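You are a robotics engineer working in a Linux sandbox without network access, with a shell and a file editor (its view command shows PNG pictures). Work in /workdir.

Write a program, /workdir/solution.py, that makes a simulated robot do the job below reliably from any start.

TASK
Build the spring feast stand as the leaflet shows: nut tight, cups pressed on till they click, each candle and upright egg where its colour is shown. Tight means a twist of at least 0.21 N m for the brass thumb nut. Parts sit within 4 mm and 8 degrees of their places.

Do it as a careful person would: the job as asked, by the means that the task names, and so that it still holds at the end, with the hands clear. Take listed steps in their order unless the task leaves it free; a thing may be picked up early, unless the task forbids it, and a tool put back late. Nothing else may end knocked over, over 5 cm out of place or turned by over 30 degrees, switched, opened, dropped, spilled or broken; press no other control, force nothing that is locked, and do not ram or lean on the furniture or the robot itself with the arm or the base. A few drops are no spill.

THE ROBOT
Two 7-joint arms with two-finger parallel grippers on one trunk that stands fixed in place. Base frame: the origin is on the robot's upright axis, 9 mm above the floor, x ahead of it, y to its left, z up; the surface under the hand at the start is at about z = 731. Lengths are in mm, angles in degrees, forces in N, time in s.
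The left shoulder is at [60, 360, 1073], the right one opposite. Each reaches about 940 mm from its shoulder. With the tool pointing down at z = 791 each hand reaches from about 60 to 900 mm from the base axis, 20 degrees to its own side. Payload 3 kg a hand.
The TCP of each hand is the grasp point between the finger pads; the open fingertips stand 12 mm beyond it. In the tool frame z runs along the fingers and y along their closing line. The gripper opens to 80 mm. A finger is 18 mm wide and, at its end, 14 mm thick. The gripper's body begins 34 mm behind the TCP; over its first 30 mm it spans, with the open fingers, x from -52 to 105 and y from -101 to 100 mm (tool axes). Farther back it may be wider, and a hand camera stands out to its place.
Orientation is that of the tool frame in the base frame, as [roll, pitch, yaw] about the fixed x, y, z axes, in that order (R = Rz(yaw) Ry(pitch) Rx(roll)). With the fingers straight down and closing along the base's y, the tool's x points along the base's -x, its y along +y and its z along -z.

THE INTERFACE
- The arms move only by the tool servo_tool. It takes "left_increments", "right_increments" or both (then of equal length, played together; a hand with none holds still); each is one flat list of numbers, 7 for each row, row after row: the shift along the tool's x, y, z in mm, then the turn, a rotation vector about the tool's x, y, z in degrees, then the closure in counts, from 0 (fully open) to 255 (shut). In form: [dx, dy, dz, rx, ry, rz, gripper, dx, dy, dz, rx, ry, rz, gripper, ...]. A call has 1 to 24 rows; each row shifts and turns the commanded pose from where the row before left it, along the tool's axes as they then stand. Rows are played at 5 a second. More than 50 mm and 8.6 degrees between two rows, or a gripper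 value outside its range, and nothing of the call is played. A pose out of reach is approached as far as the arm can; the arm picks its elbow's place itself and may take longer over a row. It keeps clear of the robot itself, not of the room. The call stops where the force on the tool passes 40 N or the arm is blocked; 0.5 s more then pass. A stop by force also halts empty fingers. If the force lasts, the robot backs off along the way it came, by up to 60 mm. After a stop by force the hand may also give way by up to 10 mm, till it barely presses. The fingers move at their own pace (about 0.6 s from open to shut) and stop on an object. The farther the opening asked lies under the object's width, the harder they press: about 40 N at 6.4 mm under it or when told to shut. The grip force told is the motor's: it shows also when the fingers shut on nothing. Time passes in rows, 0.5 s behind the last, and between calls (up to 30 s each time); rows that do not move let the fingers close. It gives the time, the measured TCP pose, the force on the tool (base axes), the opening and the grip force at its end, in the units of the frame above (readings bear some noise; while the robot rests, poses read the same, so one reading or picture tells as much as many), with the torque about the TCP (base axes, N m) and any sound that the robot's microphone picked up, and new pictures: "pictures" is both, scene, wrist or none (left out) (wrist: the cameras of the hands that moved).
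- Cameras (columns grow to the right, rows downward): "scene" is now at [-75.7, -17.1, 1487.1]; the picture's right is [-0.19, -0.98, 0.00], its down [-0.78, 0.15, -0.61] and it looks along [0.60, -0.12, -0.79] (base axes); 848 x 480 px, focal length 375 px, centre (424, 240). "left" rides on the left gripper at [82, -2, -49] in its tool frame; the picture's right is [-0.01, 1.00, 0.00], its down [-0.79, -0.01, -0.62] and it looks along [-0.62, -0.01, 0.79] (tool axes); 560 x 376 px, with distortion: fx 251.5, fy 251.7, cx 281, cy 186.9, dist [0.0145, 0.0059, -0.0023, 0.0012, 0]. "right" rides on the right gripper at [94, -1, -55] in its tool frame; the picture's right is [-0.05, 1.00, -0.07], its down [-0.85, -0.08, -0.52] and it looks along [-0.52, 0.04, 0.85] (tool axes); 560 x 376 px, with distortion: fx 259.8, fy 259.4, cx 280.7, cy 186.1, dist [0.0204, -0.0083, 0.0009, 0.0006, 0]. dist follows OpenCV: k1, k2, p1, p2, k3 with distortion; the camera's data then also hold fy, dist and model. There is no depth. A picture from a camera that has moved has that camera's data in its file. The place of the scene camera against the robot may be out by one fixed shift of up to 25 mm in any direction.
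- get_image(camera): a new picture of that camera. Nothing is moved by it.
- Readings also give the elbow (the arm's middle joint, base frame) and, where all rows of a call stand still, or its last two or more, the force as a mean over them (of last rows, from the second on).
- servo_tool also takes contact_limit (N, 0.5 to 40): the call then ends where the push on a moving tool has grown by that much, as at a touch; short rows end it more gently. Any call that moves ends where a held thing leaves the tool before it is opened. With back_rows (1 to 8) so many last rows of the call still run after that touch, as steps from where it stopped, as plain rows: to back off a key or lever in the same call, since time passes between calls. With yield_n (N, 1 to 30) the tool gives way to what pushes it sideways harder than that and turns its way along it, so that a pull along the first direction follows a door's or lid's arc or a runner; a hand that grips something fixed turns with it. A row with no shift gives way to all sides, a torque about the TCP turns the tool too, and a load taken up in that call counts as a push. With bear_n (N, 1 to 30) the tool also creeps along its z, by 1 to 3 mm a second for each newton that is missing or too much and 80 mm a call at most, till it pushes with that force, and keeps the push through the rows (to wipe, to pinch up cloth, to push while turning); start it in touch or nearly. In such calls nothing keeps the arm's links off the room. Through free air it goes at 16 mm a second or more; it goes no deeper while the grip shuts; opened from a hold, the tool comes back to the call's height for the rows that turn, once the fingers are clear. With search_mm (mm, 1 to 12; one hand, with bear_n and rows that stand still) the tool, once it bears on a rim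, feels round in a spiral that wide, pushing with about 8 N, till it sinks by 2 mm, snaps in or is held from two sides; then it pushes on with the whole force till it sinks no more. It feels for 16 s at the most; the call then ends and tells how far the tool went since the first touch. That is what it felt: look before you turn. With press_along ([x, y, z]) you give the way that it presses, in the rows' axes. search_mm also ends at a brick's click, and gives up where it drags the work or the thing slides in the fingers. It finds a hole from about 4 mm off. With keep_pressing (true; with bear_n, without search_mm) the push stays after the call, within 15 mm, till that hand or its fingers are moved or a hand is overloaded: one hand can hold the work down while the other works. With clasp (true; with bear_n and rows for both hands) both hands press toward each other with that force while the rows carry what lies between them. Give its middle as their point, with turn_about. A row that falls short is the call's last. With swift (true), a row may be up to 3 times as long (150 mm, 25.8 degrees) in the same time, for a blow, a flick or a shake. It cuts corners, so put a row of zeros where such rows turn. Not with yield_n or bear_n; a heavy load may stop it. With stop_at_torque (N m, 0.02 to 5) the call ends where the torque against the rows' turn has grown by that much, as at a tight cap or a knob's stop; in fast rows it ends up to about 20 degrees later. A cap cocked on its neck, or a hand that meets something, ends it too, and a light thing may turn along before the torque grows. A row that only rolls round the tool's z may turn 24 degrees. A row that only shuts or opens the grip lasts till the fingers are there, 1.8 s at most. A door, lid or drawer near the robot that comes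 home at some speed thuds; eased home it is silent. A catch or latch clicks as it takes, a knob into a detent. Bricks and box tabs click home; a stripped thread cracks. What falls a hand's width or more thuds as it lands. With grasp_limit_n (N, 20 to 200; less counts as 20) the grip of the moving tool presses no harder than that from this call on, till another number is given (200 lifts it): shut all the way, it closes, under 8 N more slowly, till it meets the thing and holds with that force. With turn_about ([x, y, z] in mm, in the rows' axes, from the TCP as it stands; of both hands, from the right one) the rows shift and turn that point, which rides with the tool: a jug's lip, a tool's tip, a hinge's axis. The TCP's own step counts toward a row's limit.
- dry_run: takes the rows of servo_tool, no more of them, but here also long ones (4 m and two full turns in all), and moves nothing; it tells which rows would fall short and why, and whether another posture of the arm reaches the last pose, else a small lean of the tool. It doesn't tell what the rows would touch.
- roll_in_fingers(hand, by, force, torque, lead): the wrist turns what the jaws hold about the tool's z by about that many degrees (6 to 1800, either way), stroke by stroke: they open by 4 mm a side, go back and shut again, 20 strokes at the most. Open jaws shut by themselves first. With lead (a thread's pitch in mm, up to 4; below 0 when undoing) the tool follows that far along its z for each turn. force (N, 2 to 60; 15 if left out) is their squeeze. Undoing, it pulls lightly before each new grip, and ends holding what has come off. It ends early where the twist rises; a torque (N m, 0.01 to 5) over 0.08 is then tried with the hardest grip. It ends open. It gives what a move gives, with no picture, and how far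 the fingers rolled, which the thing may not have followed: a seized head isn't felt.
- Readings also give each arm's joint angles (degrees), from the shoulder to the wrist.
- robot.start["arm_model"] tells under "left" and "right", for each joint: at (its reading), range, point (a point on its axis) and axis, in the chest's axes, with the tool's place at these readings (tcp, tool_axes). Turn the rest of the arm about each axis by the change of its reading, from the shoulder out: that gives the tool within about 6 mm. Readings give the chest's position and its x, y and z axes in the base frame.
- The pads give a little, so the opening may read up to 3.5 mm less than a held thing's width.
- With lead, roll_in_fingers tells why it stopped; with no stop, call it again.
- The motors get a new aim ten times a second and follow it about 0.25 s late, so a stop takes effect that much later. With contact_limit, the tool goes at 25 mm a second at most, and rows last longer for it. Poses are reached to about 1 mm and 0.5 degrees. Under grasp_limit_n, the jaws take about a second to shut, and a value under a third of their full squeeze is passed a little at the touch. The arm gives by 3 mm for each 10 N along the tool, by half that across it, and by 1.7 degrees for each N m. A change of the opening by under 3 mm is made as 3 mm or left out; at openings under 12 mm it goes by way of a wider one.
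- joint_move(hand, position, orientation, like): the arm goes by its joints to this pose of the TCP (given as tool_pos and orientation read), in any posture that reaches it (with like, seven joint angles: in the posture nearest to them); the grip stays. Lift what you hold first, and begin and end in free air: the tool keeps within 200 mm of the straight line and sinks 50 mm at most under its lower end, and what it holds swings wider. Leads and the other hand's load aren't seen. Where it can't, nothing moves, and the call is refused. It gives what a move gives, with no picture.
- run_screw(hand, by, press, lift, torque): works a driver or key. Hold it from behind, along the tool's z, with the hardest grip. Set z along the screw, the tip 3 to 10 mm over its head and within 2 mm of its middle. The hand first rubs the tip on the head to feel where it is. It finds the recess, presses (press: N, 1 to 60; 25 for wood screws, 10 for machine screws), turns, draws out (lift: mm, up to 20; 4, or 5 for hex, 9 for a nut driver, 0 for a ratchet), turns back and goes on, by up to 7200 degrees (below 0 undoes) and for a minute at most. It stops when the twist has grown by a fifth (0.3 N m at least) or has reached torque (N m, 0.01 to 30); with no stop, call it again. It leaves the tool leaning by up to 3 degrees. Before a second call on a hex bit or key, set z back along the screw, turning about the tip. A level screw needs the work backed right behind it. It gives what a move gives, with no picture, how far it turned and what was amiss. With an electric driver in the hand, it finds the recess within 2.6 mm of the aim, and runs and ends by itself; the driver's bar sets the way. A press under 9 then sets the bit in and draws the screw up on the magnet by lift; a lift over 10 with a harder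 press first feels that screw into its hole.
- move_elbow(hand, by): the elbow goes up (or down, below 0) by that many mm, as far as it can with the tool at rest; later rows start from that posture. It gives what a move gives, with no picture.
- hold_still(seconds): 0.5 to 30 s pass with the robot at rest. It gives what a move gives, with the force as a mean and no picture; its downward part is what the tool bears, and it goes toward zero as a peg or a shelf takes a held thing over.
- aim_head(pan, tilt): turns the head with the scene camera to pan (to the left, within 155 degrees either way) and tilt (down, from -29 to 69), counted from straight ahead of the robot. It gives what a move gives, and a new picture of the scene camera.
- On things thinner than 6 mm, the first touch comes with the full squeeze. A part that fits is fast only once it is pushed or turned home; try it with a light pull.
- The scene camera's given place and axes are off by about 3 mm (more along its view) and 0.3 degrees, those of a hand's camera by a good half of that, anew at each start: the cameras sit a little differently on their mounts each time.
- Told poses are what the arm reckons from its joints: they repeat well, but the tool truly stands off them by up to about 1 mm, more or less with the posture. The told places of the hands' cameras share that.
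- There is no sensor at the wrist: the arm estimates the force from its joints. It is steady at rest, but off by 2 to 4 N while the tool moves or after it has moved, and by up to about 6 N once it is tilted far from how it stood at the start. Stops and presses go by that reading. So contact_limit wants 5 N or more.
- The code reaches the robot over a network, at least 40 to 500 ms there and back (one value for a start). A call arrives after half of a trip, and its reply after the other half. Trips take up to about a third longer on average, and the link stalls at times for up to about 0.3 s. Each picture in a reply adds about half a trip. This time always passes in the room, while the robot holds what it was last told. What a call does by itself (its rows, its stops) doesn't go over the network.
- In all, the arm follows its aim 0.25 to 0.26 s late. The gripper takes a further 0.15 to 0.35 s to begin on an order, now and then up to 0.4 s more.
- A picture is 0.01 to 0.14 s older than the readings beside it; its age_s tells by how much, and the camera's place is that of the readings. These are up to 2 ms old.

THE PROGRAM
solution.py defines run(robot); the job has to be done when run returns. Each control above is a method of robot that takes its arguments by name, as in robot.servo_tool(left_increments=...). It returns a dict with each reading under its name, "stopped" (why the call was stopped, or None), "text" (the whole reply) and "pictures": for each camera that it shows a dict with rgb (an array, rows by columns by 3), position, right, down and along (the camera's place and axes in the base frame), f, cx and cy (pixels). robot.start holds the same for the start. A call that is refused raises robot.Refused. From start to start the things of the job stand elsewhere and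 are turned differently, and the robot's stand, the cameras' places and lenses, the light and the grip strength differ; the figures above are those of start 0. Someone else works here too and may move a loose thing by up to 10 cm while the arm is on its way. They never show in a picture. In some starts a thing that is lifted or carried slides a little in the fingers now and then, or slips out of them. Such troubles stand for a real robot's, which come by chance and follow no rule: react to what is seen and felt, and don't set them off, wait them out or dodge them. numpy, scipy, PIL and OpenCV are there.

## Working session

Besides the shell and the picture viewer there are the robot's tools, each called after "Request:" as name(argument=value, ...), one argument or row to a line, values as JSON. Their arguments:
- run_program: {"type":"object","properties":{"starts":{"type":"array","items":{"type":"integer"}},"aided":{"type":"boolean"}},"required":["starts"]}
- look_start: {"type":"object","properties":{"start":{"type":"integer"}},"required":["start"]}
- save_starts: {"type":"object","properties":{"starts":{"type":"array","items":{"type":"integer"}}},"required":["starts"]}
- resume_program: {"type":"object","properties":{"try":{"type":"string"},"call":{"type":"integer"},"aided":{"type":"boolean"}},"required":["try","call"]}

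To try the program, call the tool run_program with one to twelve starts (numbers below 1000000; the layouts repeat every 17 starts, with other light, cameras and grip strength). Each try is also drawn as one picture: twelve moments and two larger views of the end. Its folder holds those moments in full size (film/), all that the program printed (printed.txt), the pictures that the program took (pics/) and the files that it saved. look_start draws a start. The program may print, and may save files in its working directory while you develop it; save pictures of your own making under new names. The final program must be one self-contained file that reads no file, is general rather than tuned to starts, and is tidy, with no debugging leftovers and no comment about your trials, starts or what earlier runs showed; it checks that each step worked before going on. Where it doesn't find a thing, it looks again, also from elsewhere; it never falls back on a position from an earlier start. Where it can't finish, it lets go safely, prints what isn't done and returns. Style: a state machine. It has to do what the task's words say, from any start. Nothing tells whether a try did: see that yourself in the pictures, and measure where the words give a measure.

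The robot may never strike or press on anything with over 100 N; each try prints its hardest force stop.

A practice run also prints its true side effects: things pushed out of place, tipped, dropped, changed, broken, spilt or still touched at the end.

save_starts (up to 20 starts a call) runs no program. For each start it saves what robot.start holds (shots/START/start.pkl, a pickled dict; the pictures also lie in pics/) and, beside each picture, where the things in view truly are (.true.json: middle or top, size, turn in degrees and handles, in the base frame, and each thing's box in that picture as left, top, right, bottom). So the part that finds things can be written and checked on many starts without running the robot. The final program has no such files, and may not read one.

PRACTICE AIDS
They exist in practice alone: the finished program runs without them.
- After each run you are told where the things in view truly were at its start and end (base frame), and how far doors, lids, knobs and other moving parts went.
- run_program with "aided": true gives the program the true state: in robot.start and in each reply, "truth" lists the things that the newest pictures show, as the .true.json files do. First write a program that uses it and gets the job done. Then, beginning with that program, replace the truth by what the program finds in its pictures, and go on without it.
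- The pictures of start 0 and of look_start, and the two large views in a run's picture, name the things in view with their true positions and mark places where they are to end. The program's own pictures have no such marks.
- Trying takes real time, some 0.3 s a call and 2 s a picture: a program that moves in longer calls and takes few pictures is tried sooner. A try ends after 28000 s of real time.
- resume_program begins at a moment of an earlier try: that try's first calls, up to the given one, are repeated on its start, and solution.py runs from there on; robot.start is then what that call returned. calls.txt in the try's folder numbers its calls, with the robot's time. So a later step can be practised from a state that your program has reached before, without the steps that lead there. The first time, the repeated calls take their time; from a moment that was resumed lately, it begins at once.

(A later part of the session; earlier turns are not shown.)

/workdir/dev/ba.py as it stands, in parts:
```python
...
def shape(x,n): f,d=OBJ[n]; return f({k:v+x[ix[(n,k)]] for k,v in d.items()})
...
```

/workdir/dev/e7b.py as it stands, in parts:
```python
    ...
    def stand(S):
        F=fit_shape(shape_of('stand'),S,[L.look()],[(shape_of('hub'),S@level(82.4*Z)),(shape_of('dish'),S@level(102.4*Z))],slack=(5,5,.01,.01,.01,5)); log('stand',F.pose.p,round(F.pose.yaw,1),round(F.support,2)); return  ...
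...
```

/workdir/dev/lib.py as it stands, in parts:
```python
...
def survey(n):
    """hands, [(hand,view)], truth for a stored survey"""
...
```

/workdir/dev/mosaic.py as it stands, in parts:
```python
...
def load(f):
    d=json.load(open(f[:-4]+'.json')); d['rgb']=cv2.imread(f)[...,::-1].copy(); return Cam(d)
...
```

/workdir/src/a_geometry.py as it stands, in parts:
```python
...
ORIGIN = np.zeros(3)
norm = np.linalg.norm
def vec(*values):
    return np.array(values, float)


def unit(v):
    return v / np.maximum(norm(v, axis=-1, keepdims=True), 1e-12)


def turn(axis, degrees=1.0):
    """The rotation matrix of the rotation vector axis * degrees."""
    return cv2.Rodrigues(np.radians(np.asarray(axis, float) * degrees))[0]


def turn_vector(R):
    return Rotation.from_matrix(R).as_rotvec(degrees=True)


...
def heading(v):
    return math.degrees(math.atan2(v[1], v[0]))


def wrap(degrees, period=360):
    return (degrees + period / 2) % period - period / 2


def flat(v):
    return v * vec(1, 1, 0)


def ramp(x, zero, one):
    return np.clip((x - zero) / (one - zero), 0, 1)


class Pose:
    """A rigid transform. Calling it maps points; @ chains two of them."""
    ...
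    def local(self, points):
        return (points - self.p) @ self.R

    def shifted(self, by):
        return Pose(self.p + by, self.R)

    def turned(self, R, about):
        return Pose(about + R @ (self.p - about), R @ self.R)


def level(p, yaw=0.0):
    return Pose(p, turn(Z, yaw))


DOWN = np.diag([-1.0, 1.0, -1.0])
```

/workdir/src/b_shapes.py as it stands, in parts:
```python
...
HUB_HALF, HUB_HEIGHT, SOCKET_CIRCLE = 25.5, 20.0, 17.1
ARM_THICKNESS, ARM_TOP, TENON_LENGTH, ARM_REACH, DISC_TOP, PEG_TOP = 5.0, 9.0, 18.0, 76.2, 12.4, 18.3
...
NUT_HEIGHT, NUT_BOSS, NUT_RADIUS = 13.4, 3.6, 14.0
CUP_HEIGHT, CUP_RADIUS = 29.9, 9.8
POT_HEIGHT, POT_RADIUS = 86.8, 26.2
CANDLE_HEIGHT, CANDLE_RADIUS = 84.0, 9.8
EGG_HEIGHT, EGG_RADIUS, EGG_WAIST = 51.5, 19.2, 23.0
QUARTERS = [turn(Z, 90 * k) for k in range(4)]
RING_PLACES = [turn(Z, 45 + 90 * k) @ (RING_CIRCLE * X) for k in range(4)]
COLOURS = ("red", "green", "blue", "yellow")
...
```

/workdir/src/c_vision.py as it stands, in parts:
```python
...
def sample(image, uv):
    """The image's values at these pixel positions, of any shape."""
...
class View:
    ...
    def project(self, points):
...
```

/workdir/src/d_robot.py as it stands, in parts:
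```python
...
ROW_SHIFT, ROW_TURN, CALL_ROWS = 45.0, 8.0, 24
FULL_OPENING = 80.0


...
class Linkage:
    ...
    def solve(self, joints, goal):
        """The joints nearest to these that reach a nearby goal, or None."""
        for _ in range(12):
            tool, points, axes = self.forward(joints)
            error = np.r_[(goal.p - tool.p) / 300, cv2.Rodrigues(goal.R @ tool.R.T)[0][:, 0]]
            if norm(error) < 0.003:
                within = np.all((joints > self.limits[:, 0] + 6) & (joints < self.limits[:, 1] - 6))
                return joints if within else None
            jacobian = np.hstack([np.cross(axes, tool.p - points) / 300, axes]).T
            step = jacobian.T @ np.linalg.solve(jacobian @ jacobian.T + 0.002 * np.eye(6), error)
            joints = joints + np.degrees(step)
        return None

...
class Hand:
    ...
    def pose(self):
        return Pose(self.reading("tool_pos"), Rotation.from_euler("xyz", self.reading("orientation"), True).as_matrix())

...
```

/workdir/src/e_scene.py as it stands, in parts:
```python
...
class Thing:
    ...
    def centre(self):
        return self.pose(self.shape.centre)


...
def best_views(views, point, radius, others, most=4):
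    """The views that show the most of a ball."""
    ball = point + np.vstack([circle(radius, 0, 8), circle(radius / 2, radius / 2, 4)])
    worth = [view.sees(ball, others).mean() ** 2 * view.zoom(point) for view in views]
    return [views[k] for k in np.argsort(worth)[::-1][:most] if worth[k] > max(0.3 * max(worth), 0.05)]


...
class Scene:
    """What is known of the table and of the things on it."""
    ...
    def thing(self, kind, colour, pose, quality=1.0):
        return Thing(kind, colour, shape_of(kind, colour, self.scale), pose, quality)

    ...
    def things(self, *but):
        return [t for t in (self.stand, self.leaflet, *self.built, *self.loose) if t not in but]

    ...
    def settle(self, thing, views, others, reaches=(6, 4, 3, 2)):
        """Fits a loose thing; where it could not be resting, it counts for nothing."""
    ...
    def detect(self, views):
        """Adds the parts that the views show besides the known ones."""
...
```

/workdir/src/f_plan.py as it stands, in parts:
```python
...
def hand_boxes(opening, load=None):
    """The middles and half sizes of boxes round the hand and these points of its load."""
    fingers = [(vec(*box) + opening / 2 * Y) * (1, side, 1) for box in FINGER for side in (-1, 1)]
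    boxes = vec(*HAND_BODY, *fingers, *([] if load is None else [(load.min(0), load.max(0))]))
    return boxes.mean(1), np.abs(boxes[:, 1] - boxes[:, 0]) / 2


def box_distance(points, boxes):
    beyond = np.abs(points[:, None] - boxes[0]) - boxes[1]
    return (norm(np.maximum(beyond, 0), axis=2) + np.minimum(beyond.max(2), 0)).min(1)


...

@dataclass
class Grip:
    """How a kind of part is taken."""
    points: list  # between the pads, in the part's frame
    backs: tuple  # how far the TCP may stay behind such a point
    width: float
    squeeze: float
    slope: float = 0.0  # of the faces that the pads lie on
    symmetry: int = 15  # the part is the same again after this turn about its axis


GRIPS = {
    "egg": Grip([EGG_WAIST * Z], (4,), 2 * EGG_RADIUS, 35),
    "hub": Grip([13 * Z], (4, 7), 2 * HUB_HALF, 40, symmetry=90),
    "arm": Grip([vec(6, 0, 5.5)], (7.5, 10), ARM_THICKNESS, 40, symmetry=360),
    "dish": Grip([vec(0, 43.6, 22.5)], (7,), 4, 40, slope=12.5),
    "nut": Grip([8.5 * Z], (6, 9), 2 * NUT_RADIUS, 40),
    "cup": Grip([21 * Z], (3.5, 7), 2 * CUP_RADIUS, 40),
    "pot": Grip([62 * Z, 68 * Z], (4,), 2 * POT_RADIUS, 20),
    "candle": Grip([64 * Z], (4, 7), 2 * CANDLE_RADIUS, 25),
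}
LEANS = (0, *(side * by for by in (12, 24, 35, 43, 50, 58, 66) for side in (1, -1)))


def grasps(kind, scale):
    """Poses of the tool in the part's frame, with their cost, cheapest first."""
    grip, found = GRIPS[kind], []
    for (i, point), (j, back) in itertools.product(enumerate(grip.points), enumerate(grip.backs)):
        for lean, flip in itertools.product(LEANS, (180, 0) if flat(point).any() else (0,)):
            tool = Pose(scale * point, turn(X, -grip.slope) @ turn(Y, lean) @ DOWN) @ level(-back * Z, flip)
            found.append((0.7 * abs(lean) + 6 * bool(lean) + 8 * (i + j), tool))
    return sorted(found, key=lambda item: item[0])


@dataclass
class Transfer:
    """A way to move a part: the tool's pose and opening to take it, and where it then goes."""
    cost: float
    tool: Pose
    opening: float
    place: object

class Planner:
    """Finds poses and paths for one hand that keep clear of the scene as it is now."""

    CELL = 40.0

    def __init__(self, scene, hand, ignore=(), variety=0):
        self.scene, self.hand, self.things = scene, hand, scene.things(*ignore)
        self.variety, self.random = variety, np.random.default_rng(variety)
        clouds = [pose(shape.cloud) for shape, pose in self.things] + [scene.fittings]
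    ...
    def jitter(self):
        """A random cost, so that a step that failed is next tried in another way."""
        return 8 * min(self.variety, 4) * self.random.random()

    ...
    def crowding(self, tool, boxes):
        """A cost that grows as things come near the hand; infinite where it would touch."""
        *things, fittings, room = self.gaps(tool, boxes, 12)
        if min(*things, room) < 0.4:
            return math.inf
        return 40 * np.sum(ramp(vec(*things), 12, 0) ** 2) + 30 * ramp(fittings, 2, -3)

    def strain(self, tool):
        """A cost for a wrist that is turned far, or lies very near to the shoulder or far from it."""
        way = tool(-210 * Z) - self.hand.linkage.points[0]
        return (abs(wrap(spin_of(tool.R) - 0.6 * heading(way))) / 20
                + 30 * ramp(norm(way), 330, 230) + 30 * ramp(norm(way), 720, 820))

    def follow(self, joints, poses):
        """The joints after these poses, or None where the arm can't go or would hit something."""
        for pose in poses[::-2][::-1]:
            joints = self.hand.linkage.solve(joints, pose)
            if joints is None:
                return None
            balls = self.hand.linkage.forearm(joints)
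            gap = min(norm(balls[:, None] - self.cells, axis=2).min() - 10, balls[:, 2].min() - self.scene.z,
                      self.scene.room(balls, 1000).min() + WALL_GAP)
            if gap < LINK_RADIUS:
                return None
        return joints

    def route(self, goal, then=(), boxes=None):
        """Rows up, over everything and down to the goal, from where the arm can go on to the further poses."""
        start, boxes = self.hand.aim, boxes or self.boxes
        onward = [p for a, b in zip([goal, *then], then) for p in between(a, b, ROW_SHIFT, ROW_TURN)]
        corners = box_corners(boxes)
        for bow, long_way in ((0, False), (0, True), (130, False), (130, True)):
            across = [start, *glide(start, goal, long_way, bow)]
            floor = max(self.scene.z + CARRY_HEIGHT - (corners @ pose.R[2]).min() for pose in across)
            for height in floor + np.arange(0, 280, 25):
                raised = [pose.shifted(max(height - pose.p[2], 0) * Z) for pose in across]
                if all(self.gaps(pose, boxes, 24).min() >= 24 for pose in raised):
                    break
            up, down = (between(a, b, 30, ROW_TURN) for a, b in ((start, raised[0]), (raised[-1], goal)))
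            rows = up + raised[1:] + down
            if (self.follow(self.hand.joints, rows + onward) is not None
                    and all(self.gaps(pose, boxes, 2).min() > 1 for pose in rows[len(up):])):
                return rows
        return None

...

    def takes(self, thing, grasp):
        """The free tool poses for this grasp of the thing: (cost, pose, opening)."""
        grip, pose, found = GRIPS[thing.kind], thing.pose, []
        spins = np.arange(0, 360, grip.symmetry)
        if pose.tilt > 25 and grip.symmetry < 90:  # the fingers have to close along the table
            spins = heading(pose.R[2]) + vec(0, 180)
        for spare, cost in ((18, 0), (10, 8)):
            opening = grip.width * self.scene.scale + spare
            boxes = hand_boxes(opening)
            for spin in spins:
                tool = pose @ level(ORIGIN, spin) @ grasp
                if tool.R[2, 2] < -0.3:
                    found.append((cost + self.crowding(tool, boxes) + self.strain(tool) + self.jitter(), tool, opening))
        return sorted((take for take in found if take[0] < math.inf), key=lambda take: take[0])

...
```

```bash
cd /workdir && python3 - <<'E'
s=open('/workdir/src/f_plan.py').read()
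a=s.index('@dataclass\nclass Grip'); b=s.index('class Planner')
s=s[:a]+'''@dataclass
class Pinch:
    """A place to take a part by. The frame's y is the closing line, and its z points to the hand."""
    frame: Pose
    width: float
    backs: tuple  # how far the TCP may stay behind the frame's origin
    cost: float = 0.0
    makeshift: bool = False  # only good for moving the part to a better spot


PINCHES = {
    "egg": [Pinch(Pose(EGG_WAIST * Z), 2 * EGG_RADIUS, (4,)),
            Pinch(Pose(EGG_HEIGHT / 2 * Z, turn(X, 90)), EGG_HEIGHT, (4,), 20, True)],
    "hub": [Pinch(Pose(13 * Z), 2 * HUB_HALF, (4, 7))],
    "arm": [*(Pinch(level(vec(6, 0, 5.5), flip), ARM_THICKNESS, (7.5, 10)) for flip in (180, 0)),
            *(Pinch(level(vec(ARM_REACH, 0, 10.7), spin), 17.4, (7.5,), 10, True) for spin in range(0, 360, 30))],
    "dish": [Pinch(Pose(vec(0, side * 43.6, 22.5), turn(X, -side * 12.5)), 4, (7,)) for side in (1, -1)],
    "nut": [Pinch(Pose(8.5 * Z), 2 * NUT_RADIUS, (6, 9))],
    "cup": [Pinch(Pose(21 * Z), 2 * CUP_RADIUS, (4, 7))],
    "pot": [Pinch(Pose(62 * Z), 2 * POT_RADIUS, (4,)), Pinch(Pose(68 * Z), 2 * POT_RADIUS, (4,), 8),
            Pinch(Pose(25 * Z), 54.5, (7,), 10, True)],
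    "candle": [Pinch(Pose(64 * Z), 2 * CANDLE_RADIUS, (4, 7))],
}
SYMMETRY = {"hub": 90, "arm": 360}  # the other parts are round
LEANS = (0, *(side * by for by in (12, 24, 35, 43, 50, 58, 66) for side in (1, -1)))
WIDE_SPARE, NARROW_SPARE = 18.0, 10.0  # by how much the open fingers are wider than the part


def same_poses(kind, pose):
    """The poses in which the part looks as it does in this one."""
    first = heading(pose.R[2]) if kind not in SYMMETRY else 0
    return [pose @ level(ORIGIN, first + spin) for spin in range(0, 360, SYMMETRY.get(kind, 10))]


@dataclass
class Grasp:
    cost: float
    tool: Pose  # in the part's frame
    width: float


def grasps(kind, scale, makeshift):
    """The grasps of a part, cheapest first."""
    found = [Grasp(pinch.cost + 0.7 * abs(lean) + 6 * bool(lean) + 8 * rank,
                   Pose(scale * pinch.frame.p, pinch.frame.R @ turn(Y, lean) @ DOWN) @ Pose(-back * Z), scale * pinch.width)
             for pinch in PINCHES[kind] if makeshift or not pinch.makeshift
             for rank, back in enumerate(pinch.backs) for lean in LEANS[:7 if makeshift else None]]
    return sorted(found, key=lambda grasp: grasp.cost)


@dataclass
class Place:
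    """Where a part may be put: in a seat of the stand, or else on the table."""
    pose: Pose
    seat: object = None
    cost: float = 0.0


@dataclass
class Option:
    """A pose of the tool in which it takes a part, or lets go of it at a place."""
    cost: float
    tool: Pose
    width: float
    spare: float
    place: Place = None


'''+s[b:]
a=s.index('    def takes(')
s=s[:a]+'''    def best_option(self, places, grasp, spares, limit=math.inf):
        """The best of the places at which the hand can get to a part in this grasp, or None."""
        options = []
        for spare in spares:
            boxes = hand_boxes(grasp.width + spare)
            for place in places:
                tool = place.pose @ grasp.tool
                if tool.R[2, 2] < -0.3 and abs(tool.R[2, 1]) < 0.42:
                    cost = place.cost + self.strain(tool) + 30 * abs(tool.R[2, 1]) + spares[0] - spare + self.jitter()
                    if cost < limit:
                        options.append(Option(cost + self.crowding(tool, boxes), tool, grasp.width, spare, place))
        failed = []
        for option in sorted(options, key=lambda option: option.cost):
            tool = option.tool
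            if option.cost >= limit or len(failed) > 6:
                break
            if all(norm(turn_vector(tool.R.T @ other.R)) + norm(tool.p - other.p) / 2 > 25 for other in failed):
                if self.route(tool @ Pose(-40 * Z), [tool, tool.shifted(40 * Z)], hand_boxes(grasp.width + option.spare)):
                    return option
                failed.append(tool)
        return None

    def transfer(self, thing, places):
        """The best way to take the thing so that it can go to one of the places, or None."""
        best, limit = None, math.inf
        sources = [Place(pose) for pose in same_poses(thing.kind, thing.pose)]
        for grasp in grasps(thing.kind, self.scene.scale, makeshift=places[0].seat is None):
            if grasp.cost + 8 > limit:
                break
            if box_distance(grasp.tool.local(thing.shape.cloud), hand_boxes(grasp.width + 3)).min() < 0.3:
                continue
            take = self.best_option(sources, grasp, (WIDE_SPARE, NARROW_SPARE), limit - grasp.cost)
            put = take and self.best_option(places, grasp, (NARROW_SPARE,), 2 * (limit - grasp.cost - take.cost))
            if put:
                limit = grasp.cost + take.cost + put.cost / 2
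                best = replace(take, cost=limit, place=put.place)
        return best

    def free_places(self, thing):
        """Places on the bare table, in easy reach, for the thing as it rests now."""
        scene, shoulder = self.scene, self.hand.linkage.points[0]
        spots = scene.table(np.mgrid[-200:400:20.0, -620:621:20.0, 0:1].reshape(3, -1).T)
        gaps = [cKDTree(self.points[mask, :2]).query(spots[:, :2])[0]
                for mask in (self.owner < len(self.things), self.owner == len(self.things))]
        room = np.min([gaps[0], 2 * gaps[1], scene.room(spots)], axis=0)
        costs = np.maximum(150 - room, 0) + np.abs(norm(flat(spots - shoulder), axis=1) - 480) / 5
        lengthwise = thing.pose.R[:, 0 if thing.kind in SYMMETRY else 2]
        foot = flat(thing.centre) + thing.pose(thing.shape.vertices)[:, 2].min() * Z
        places = []
        for rank in range(2):
            spot = spots[costs.argmin()]
            costs[norm(spots - spot, axis=1) < 90] = math.inf
            places += [Place(thing.pose.turned(turn(Z, yaw - heading(lengthwise)), foot).shifted(spot - foot),
                             cost=20 * rank + abs(yaw) / 2) for yaw in range(-180, 180, 30)]
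        return places


'''
s=s.replace('''                raised = [pose.shifted(max(height - pose.p[2], 0) * Z) for pose in across]
''','''                raised = [self.eased(pose.shifted(max(height - pose.p[2], 0) * Z)) for pose in across]
''')
s=s.replace('''    def follow(self''','''    def eased(self, tool):
        """The pose, leant so that the wrist keeps its distance from the shoulder."""
        way = tool(-210 * Z) - self.hand.linkage.points[0]
        return tool.turned(turn(unit(np.cross(Z, way)), 40 * ramp(norm(way), 325, 190)), tool.p)

    def follow(self''')
open('/workdir/src/f_plan.py','w').write(s)
s=open('/workdir/src/d_robot.py').read()
s=s.replace('''within = np.all((joints > self.limits[:, 0] + 6) & (joints < self.limits[:, 1] - 6))''','''within = np.all((joints > self.limits[:, 0] + JOINT_MARGINS) & (joints < self.limits[:, 1] - JOINT_MARGINS))''').replace('FULL_OPENING = 80.0','FULL_OPENING = 80.0\nJOINT_MARGINS = vec(6, 6, 6, 2.5, 6, 6, 5)')
open('/workdir/src/d_robot.py','w').write(s)
E
cat > dev/t7.py <<'E'
exec(open('/workdir/dev/lib.py').read())
for n in map(int,sys.argv[1:]):
    H,V,T=survey(n); out=[]; sc=pickle.load(open(f'/tmp/sc{n}.pkl','rb')); s=sc.scale
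    A=[Pose(R@X*SOCKET_CIRCLE*s+102.4*s*Z,R) for R in QUARTERS]; C=[a@Pose(s*vec(ARM_REACH,0,DISC_TOP)) for a in A]
    seats=[('egg',c,Pose(s*(p+4*Z))) for c,p in zip(COLOURS,RING_PLACES)]+[('hub',None,Pose(82.4*s*Z))]+[('arm',None,a) for a in A]+[('dish',None,Pose(102.4*s*Z)),('nut',None,Pose(117.2*s*Z))]+[('cup',None,c) for c in C]+[('pot',None,Pose(117.2*s*Z))]
    for k,c,p in seats:
        res=[]; t0=time.time(); P=sc.stand.pose@p
        for th in [t for t in sc.loose if (t.kind,t.colour)==(k,c)]:
            h=H['left' if th.centre[1]>sc.stand.pose.p[1] else 'right']
            if th.pose.tilt<10 and k!='arm': th.pose=level(th.pose.p,th.pose.yaw)
            tr=Planner(sc,h,[th]).transfer(th,[Place(q,1) for q in same_poses(k,P)]); res.append((tr.cost if tr else 1e9,tr,th,h))
            if tr and tr.cost<35: break
        if not res: out.append('NO '+k); continue
        _,tr,th,h=min(res,key=lambda r:r[0]); tag=''
        if not tr: pl=Planner(sc,h,[th]); tr=pl.transfer(th,pl.free_places(th)); tag=f'RELOC{tr and tr.place.pose.p[:2].round()}'
        if not tr or tag or tr.cost>45 or tr.tool.tilt<160: out.append(f'{k}{th.centre[:2].round()}t{th.pose.tilt:.0f}:{tag}'+(f'{tr.cost:.0f}/{180-tr.tool.tilt:.0f}' if tr else 'FAIL')+f'({time.time()-t0:.0f}s)')
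        if tr and tag:
            th.pose=tr.place.pose; tr=Planner(sc,h,[th]).transfer(th,[Place(q,1) for q in same_poses(k,P)]); out[-1]+=f'->{tr.cost:.0f}/{180-tr.tool.tilt:.0f}' if tr else '->FAIL'
        sc.loose.remove(th); th.pose=P; sc.built.append(th)
    print(n,*out,flush=True)
E
python3 dev/t7.py 0 2 3 4 5 6 > /tmp/o1 2>&1 & python3 dev/t7.py 1 11 13 16 7 8 | tr -d "\"'"; wait; cat /tmp/o1| tr -d "\"'"; python3 dev/t6.py 5 6
```

```text
1 arm[798. 311.]t7:49/31(4s) arm[315. 348.]t10:68/34(3s) arm[717. 236.]t7:RELOC[450. 561.]35/16(1s)->23/7 cup[ 274. -232.]t0:31/24(5s) cup[ 487. -428.]t0:55/24(2s) pot[634. 125.]t82:RELOCNoneFAIL(4s)
11 arm[689. 190.]t7:47/7(1s)
13
16 egg[ 721. -176.]t95:RELOCNoneFAIL(1s) arm[545. 496.]t6:47/6(1s)
7 egg[ 462. -276.]t0:47/0(4s) arm[285. 252.]t7:RELOC[447. 580.]28/17(5s)->22/7 pot[236.  62.]t93:78/59(2s)
8
0 egg[ 225. -412.]t103:RELOCNoneFAIL(3s) arm[596.   1.]t23:22/23(0s)
2 arm[531. 185.]t8:RELOC[521. 528.]16/8(1s)->21/8 pot[807. 413.]t85:RELOCNoneFAIL(8s)
3 egg[ 304. -443.]t0:49/24(4s) hub[429. 153.]t0:42/24(1s)
4
5 cup[330. -50.]t101:RELOCNoneFAIL(0s) NO pot
6 NO dish cup[ 602. -227.]t0:129/12(3s)
5 leaf 0.98 t 32 tried 0 diff {'nut': 1, 'pot': -1, 'greenegg': 1} minq [(0.58, 'cup'), (0.61, 'green egg'), (0.62, 'nut')]
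    cup [330. -50. 764.] tilt 101 q 0.58 
    green egg [890. 516. 771.] tilt 86 q 0.61 
6 leaf 0.98 t 18 tried 0 diff {'dish': -1} minq [(0.66, 'pot'), (0.71, 'cup'), (0.73, 'green egg')]
```

```bash
cd /workdir && cat > /tmp/q.py <<'E'
exec(open('/workdir/dev/lib.py').read())
for n,k in ((2,'pot'),(16,'egg'),(1,'pot')):
    H,V,T=survey(n); sc=pickle.load(open(f'/tmp/sc{n}.pkl','rb')); th=max([t for t in sc.loose if t.kind==k],key=lambda t:t.pose.tilt); h=H['left' if k=='pot' else 'right']
    pl=Planner(sc,h,[th]); F=pl.free_places(th); q=sc.leaflet.pose; print(n,th.centre,sc.z,'leaf',level(q(-46*Y),q.yaw).local(th.centre),heading(th.pose.R[:,2]),q.yaw,F[0].pose.p)
    for g in [g for g in grasps(k,sc.scale,True) if g.cost in(0,10,20)]:
        own=box_distance(g.tool.local(th.shape.cloud),hand_boxes(g.width+3)).min(); S=[Place(p) for p in same_poses(k,th.pose)]
        tools=sorted([p.pose@g.tool for p in S],key=lambda t:t.R[2,2]); print('  ',g.cost,own,[round(t.R[2,2],2) for t in tools[:3]])
H,V,T=survey(6); sc=Scene(V); t=[t for t in T if 'dish' in t['name']][0]; th=sc.thing('dish',None,Pose([*t['centre'][:2],t['foot_top_z'][0]])); vs=best_views(V,th.centre,25,sc.things()); r=sc.settle(th,vs,sc.things()); print(r.quality,r.pose.p-th.pose.p,[sample(np.dstack(v.hsv),v.project(th.centre[None]+[20,0,0])) for v in vs])
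E
python3 /tmp/q.py
```

```text
2 [806.83 412.55 753.4 ] 731.1333016120841 leaf [-536.04   90.69   20.51] -12.913226073386726 -88.95983188878745 [506.45 556.1  756.46]
   0.0 1.4369967691420307 [np.float64(-0.08), np.float64(-0.08), np.float64(-0.08)]
   10.0 -12.992725110014916 [np.float64(-0.08), np.float64(-0.08), np.float64(-0.08)]
16 [ 720.72 -175.67  747.91] 730.5341014484299 leaf [ 38.38 -32.63  15.62] 42.62407168140662 -94.29029250144958 [ 537.21 -520.08  750.97]
   0.0 1.4211064106391955 [np.float64(0.09), np.float64(0.09), np.float64(0.09)]
   20.0 1.5 [np.float64(-1.0), np.float64(-0.98), np.float64(-0.98)]
1 [633.73 124.74 756.5 ] 734.4440421014178 leaf [-293.44  -21.01   17.66] -91.1597211420041 -81.84788961708546 [726.57 509.08 757.86]
   0.0 1.439750863385683 [np.float64(-0.13), np.float64(-0.13), np.float64(-0.13)]
   10.0 -13.443853643545737 [np.float64(-0.13), np.float64(-0.13), np.float64(-0.13)]
0.7734213419052272 [0.65 1.37 0.14] [array([[ 19.82,   0.54, 271.96]], dtype=float32), array([[ 16.76,   0.75, 146.67]], dtype=float32), array([[ 17.76,   0.69, 250.3 ]], dtype=float32)]
```

```bash
cd /workdir && python3 - <<'E'
s=open('/workdir/src/f_plan.py').read()
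a=s.index('    found = [Grasp(pinch'); b=s.index('    return sorted(found, key=lambda grasp')
s=s[:a]+'''    leans = {by: abs(wrap(by, 90)) for by in range(0, 140, 15)} if makeshift else {by: by for by in LEANS}
    found = []
    for pinch in PINCHES[kind]:
        for (rank, back), lean in itertools.product(enumerate(pinch.backs), {side * by for by in leans for side in (1, -1)}):
            if makeshift or not pinch.makeshift:
                tool = Pose(scale * pinch.frame.p, pinch.frame.R @ turn(Y, lean) @ DOWN) @ Pose(-back * Z)
                slant = leans[abs(lean)]
                found.append(Grasp(pinch.cost + 0.7 * slant + 6 * bool(slant) + 8 * rank, tool, scale * pinch.width))
'''+s[b:]
s=s.replace('LEANS = (0, *(side * by for by in (12, 24, 35, 43, 50, 58, 66) for side in (1, -1)))','LEANS = (0, 12, 24, 35, 43, 50, 58, 66)')
s=s.replace('Pinch(Pose(25 * Z), 54.5, (7,), 10, True)]','Pinch(Pose(28 * Z), 54.5, (7,), 10, True), Pinch(Pose(11 * Z), 53.5, (7,), 20, True)]')
s=s.replace('abs(tool.R[2, 1]) < 0.42','abs(tool.R[2, 1]) < 0.52')
open('/workdir/src/f_plan.py','w').write(s)
E
cat > /tmp/q.py <<'E'
exec(open('/workdir/dev/lib.py').read())
H,V,T=survey(6); sc=Scene(V); t=[t for t in T if 'dish' in t['name']][0]; print(t)
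o=Scene.settle
def st(self,th,*a,**k):
    r=o(self,th,*a,**k)
    if th.kind=='dish' and norm(th.centre-t['centre'])<60: print((th.centre-t['centre']).round(),(r.centre-t['centre']).round(),round(r.quality,2))
    return r
Scene.settle=st; sc.detect(V)
E
python3 /tmp/q.py | head -20 & python3 dev/t7.py 1 16 2 0; wait
```

```text
{'name': 'copper top dish', 'centre': [363.0, 309.0, 768.0], 'size': [90.0, 90.0, 26.0], 'yaw': 108.0, 'tilt': 0, 'foot_top_z': [755.0, 781.0]}
[15. 14. -4.] [ 7.  8. -4.] 0.18
[ 7.  8. -4.] [ 4.  7. -2.] 0.24
[16. 13. -4.] [ 8.  8. -4.] 0.18
[ 8.  8. -4.] [ 6.  8. -4.] 0.19
[15. 13. -4.] [ 7.  8. -5.] 0.19
[ 7.  8. -5.] [ 5.  8. -4.] 0.21
[  9. -40.  -4.] [ 10. -41.  -4.] 0.05
[ 10. -41.  -4.] [ 10. -41.  -4.] 0.06
[  8. -42.  -4.] [  9. -41.  -3.] 0.05
[  9. -41.  -3.] [ 10. -41.  -4.] 0.06
1 arm[798. 311.]t7:49/31(4s) arm[315. 348.]t10:68/34(3s) arm[717. 236.]t7:RELOC[450. 561.]39/19(1s)->23/7 cup[ 274. -232.]t0:37/24(5s) cup[ 487. -428.]t0:55/24(2s) pot[634. 125.]t82:RELOCNoneFAIL(9s)
16 egg[ 721. -176.]t95:RELOCNoneFAIL(4s) arm[545. 496.]t6:47/6(1s)
2 arm[531. 185.]t8:RELOC[521. 528.]16/8(2s)->21/8 pot[807. 413.]t85:RELOC[458. 533.]14/5(7s)->23/61
0 egg[ 225. -412.]t103:RELOCNoneFAIL(9s) arm[596.   1.]t23:22/23(0s)
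```

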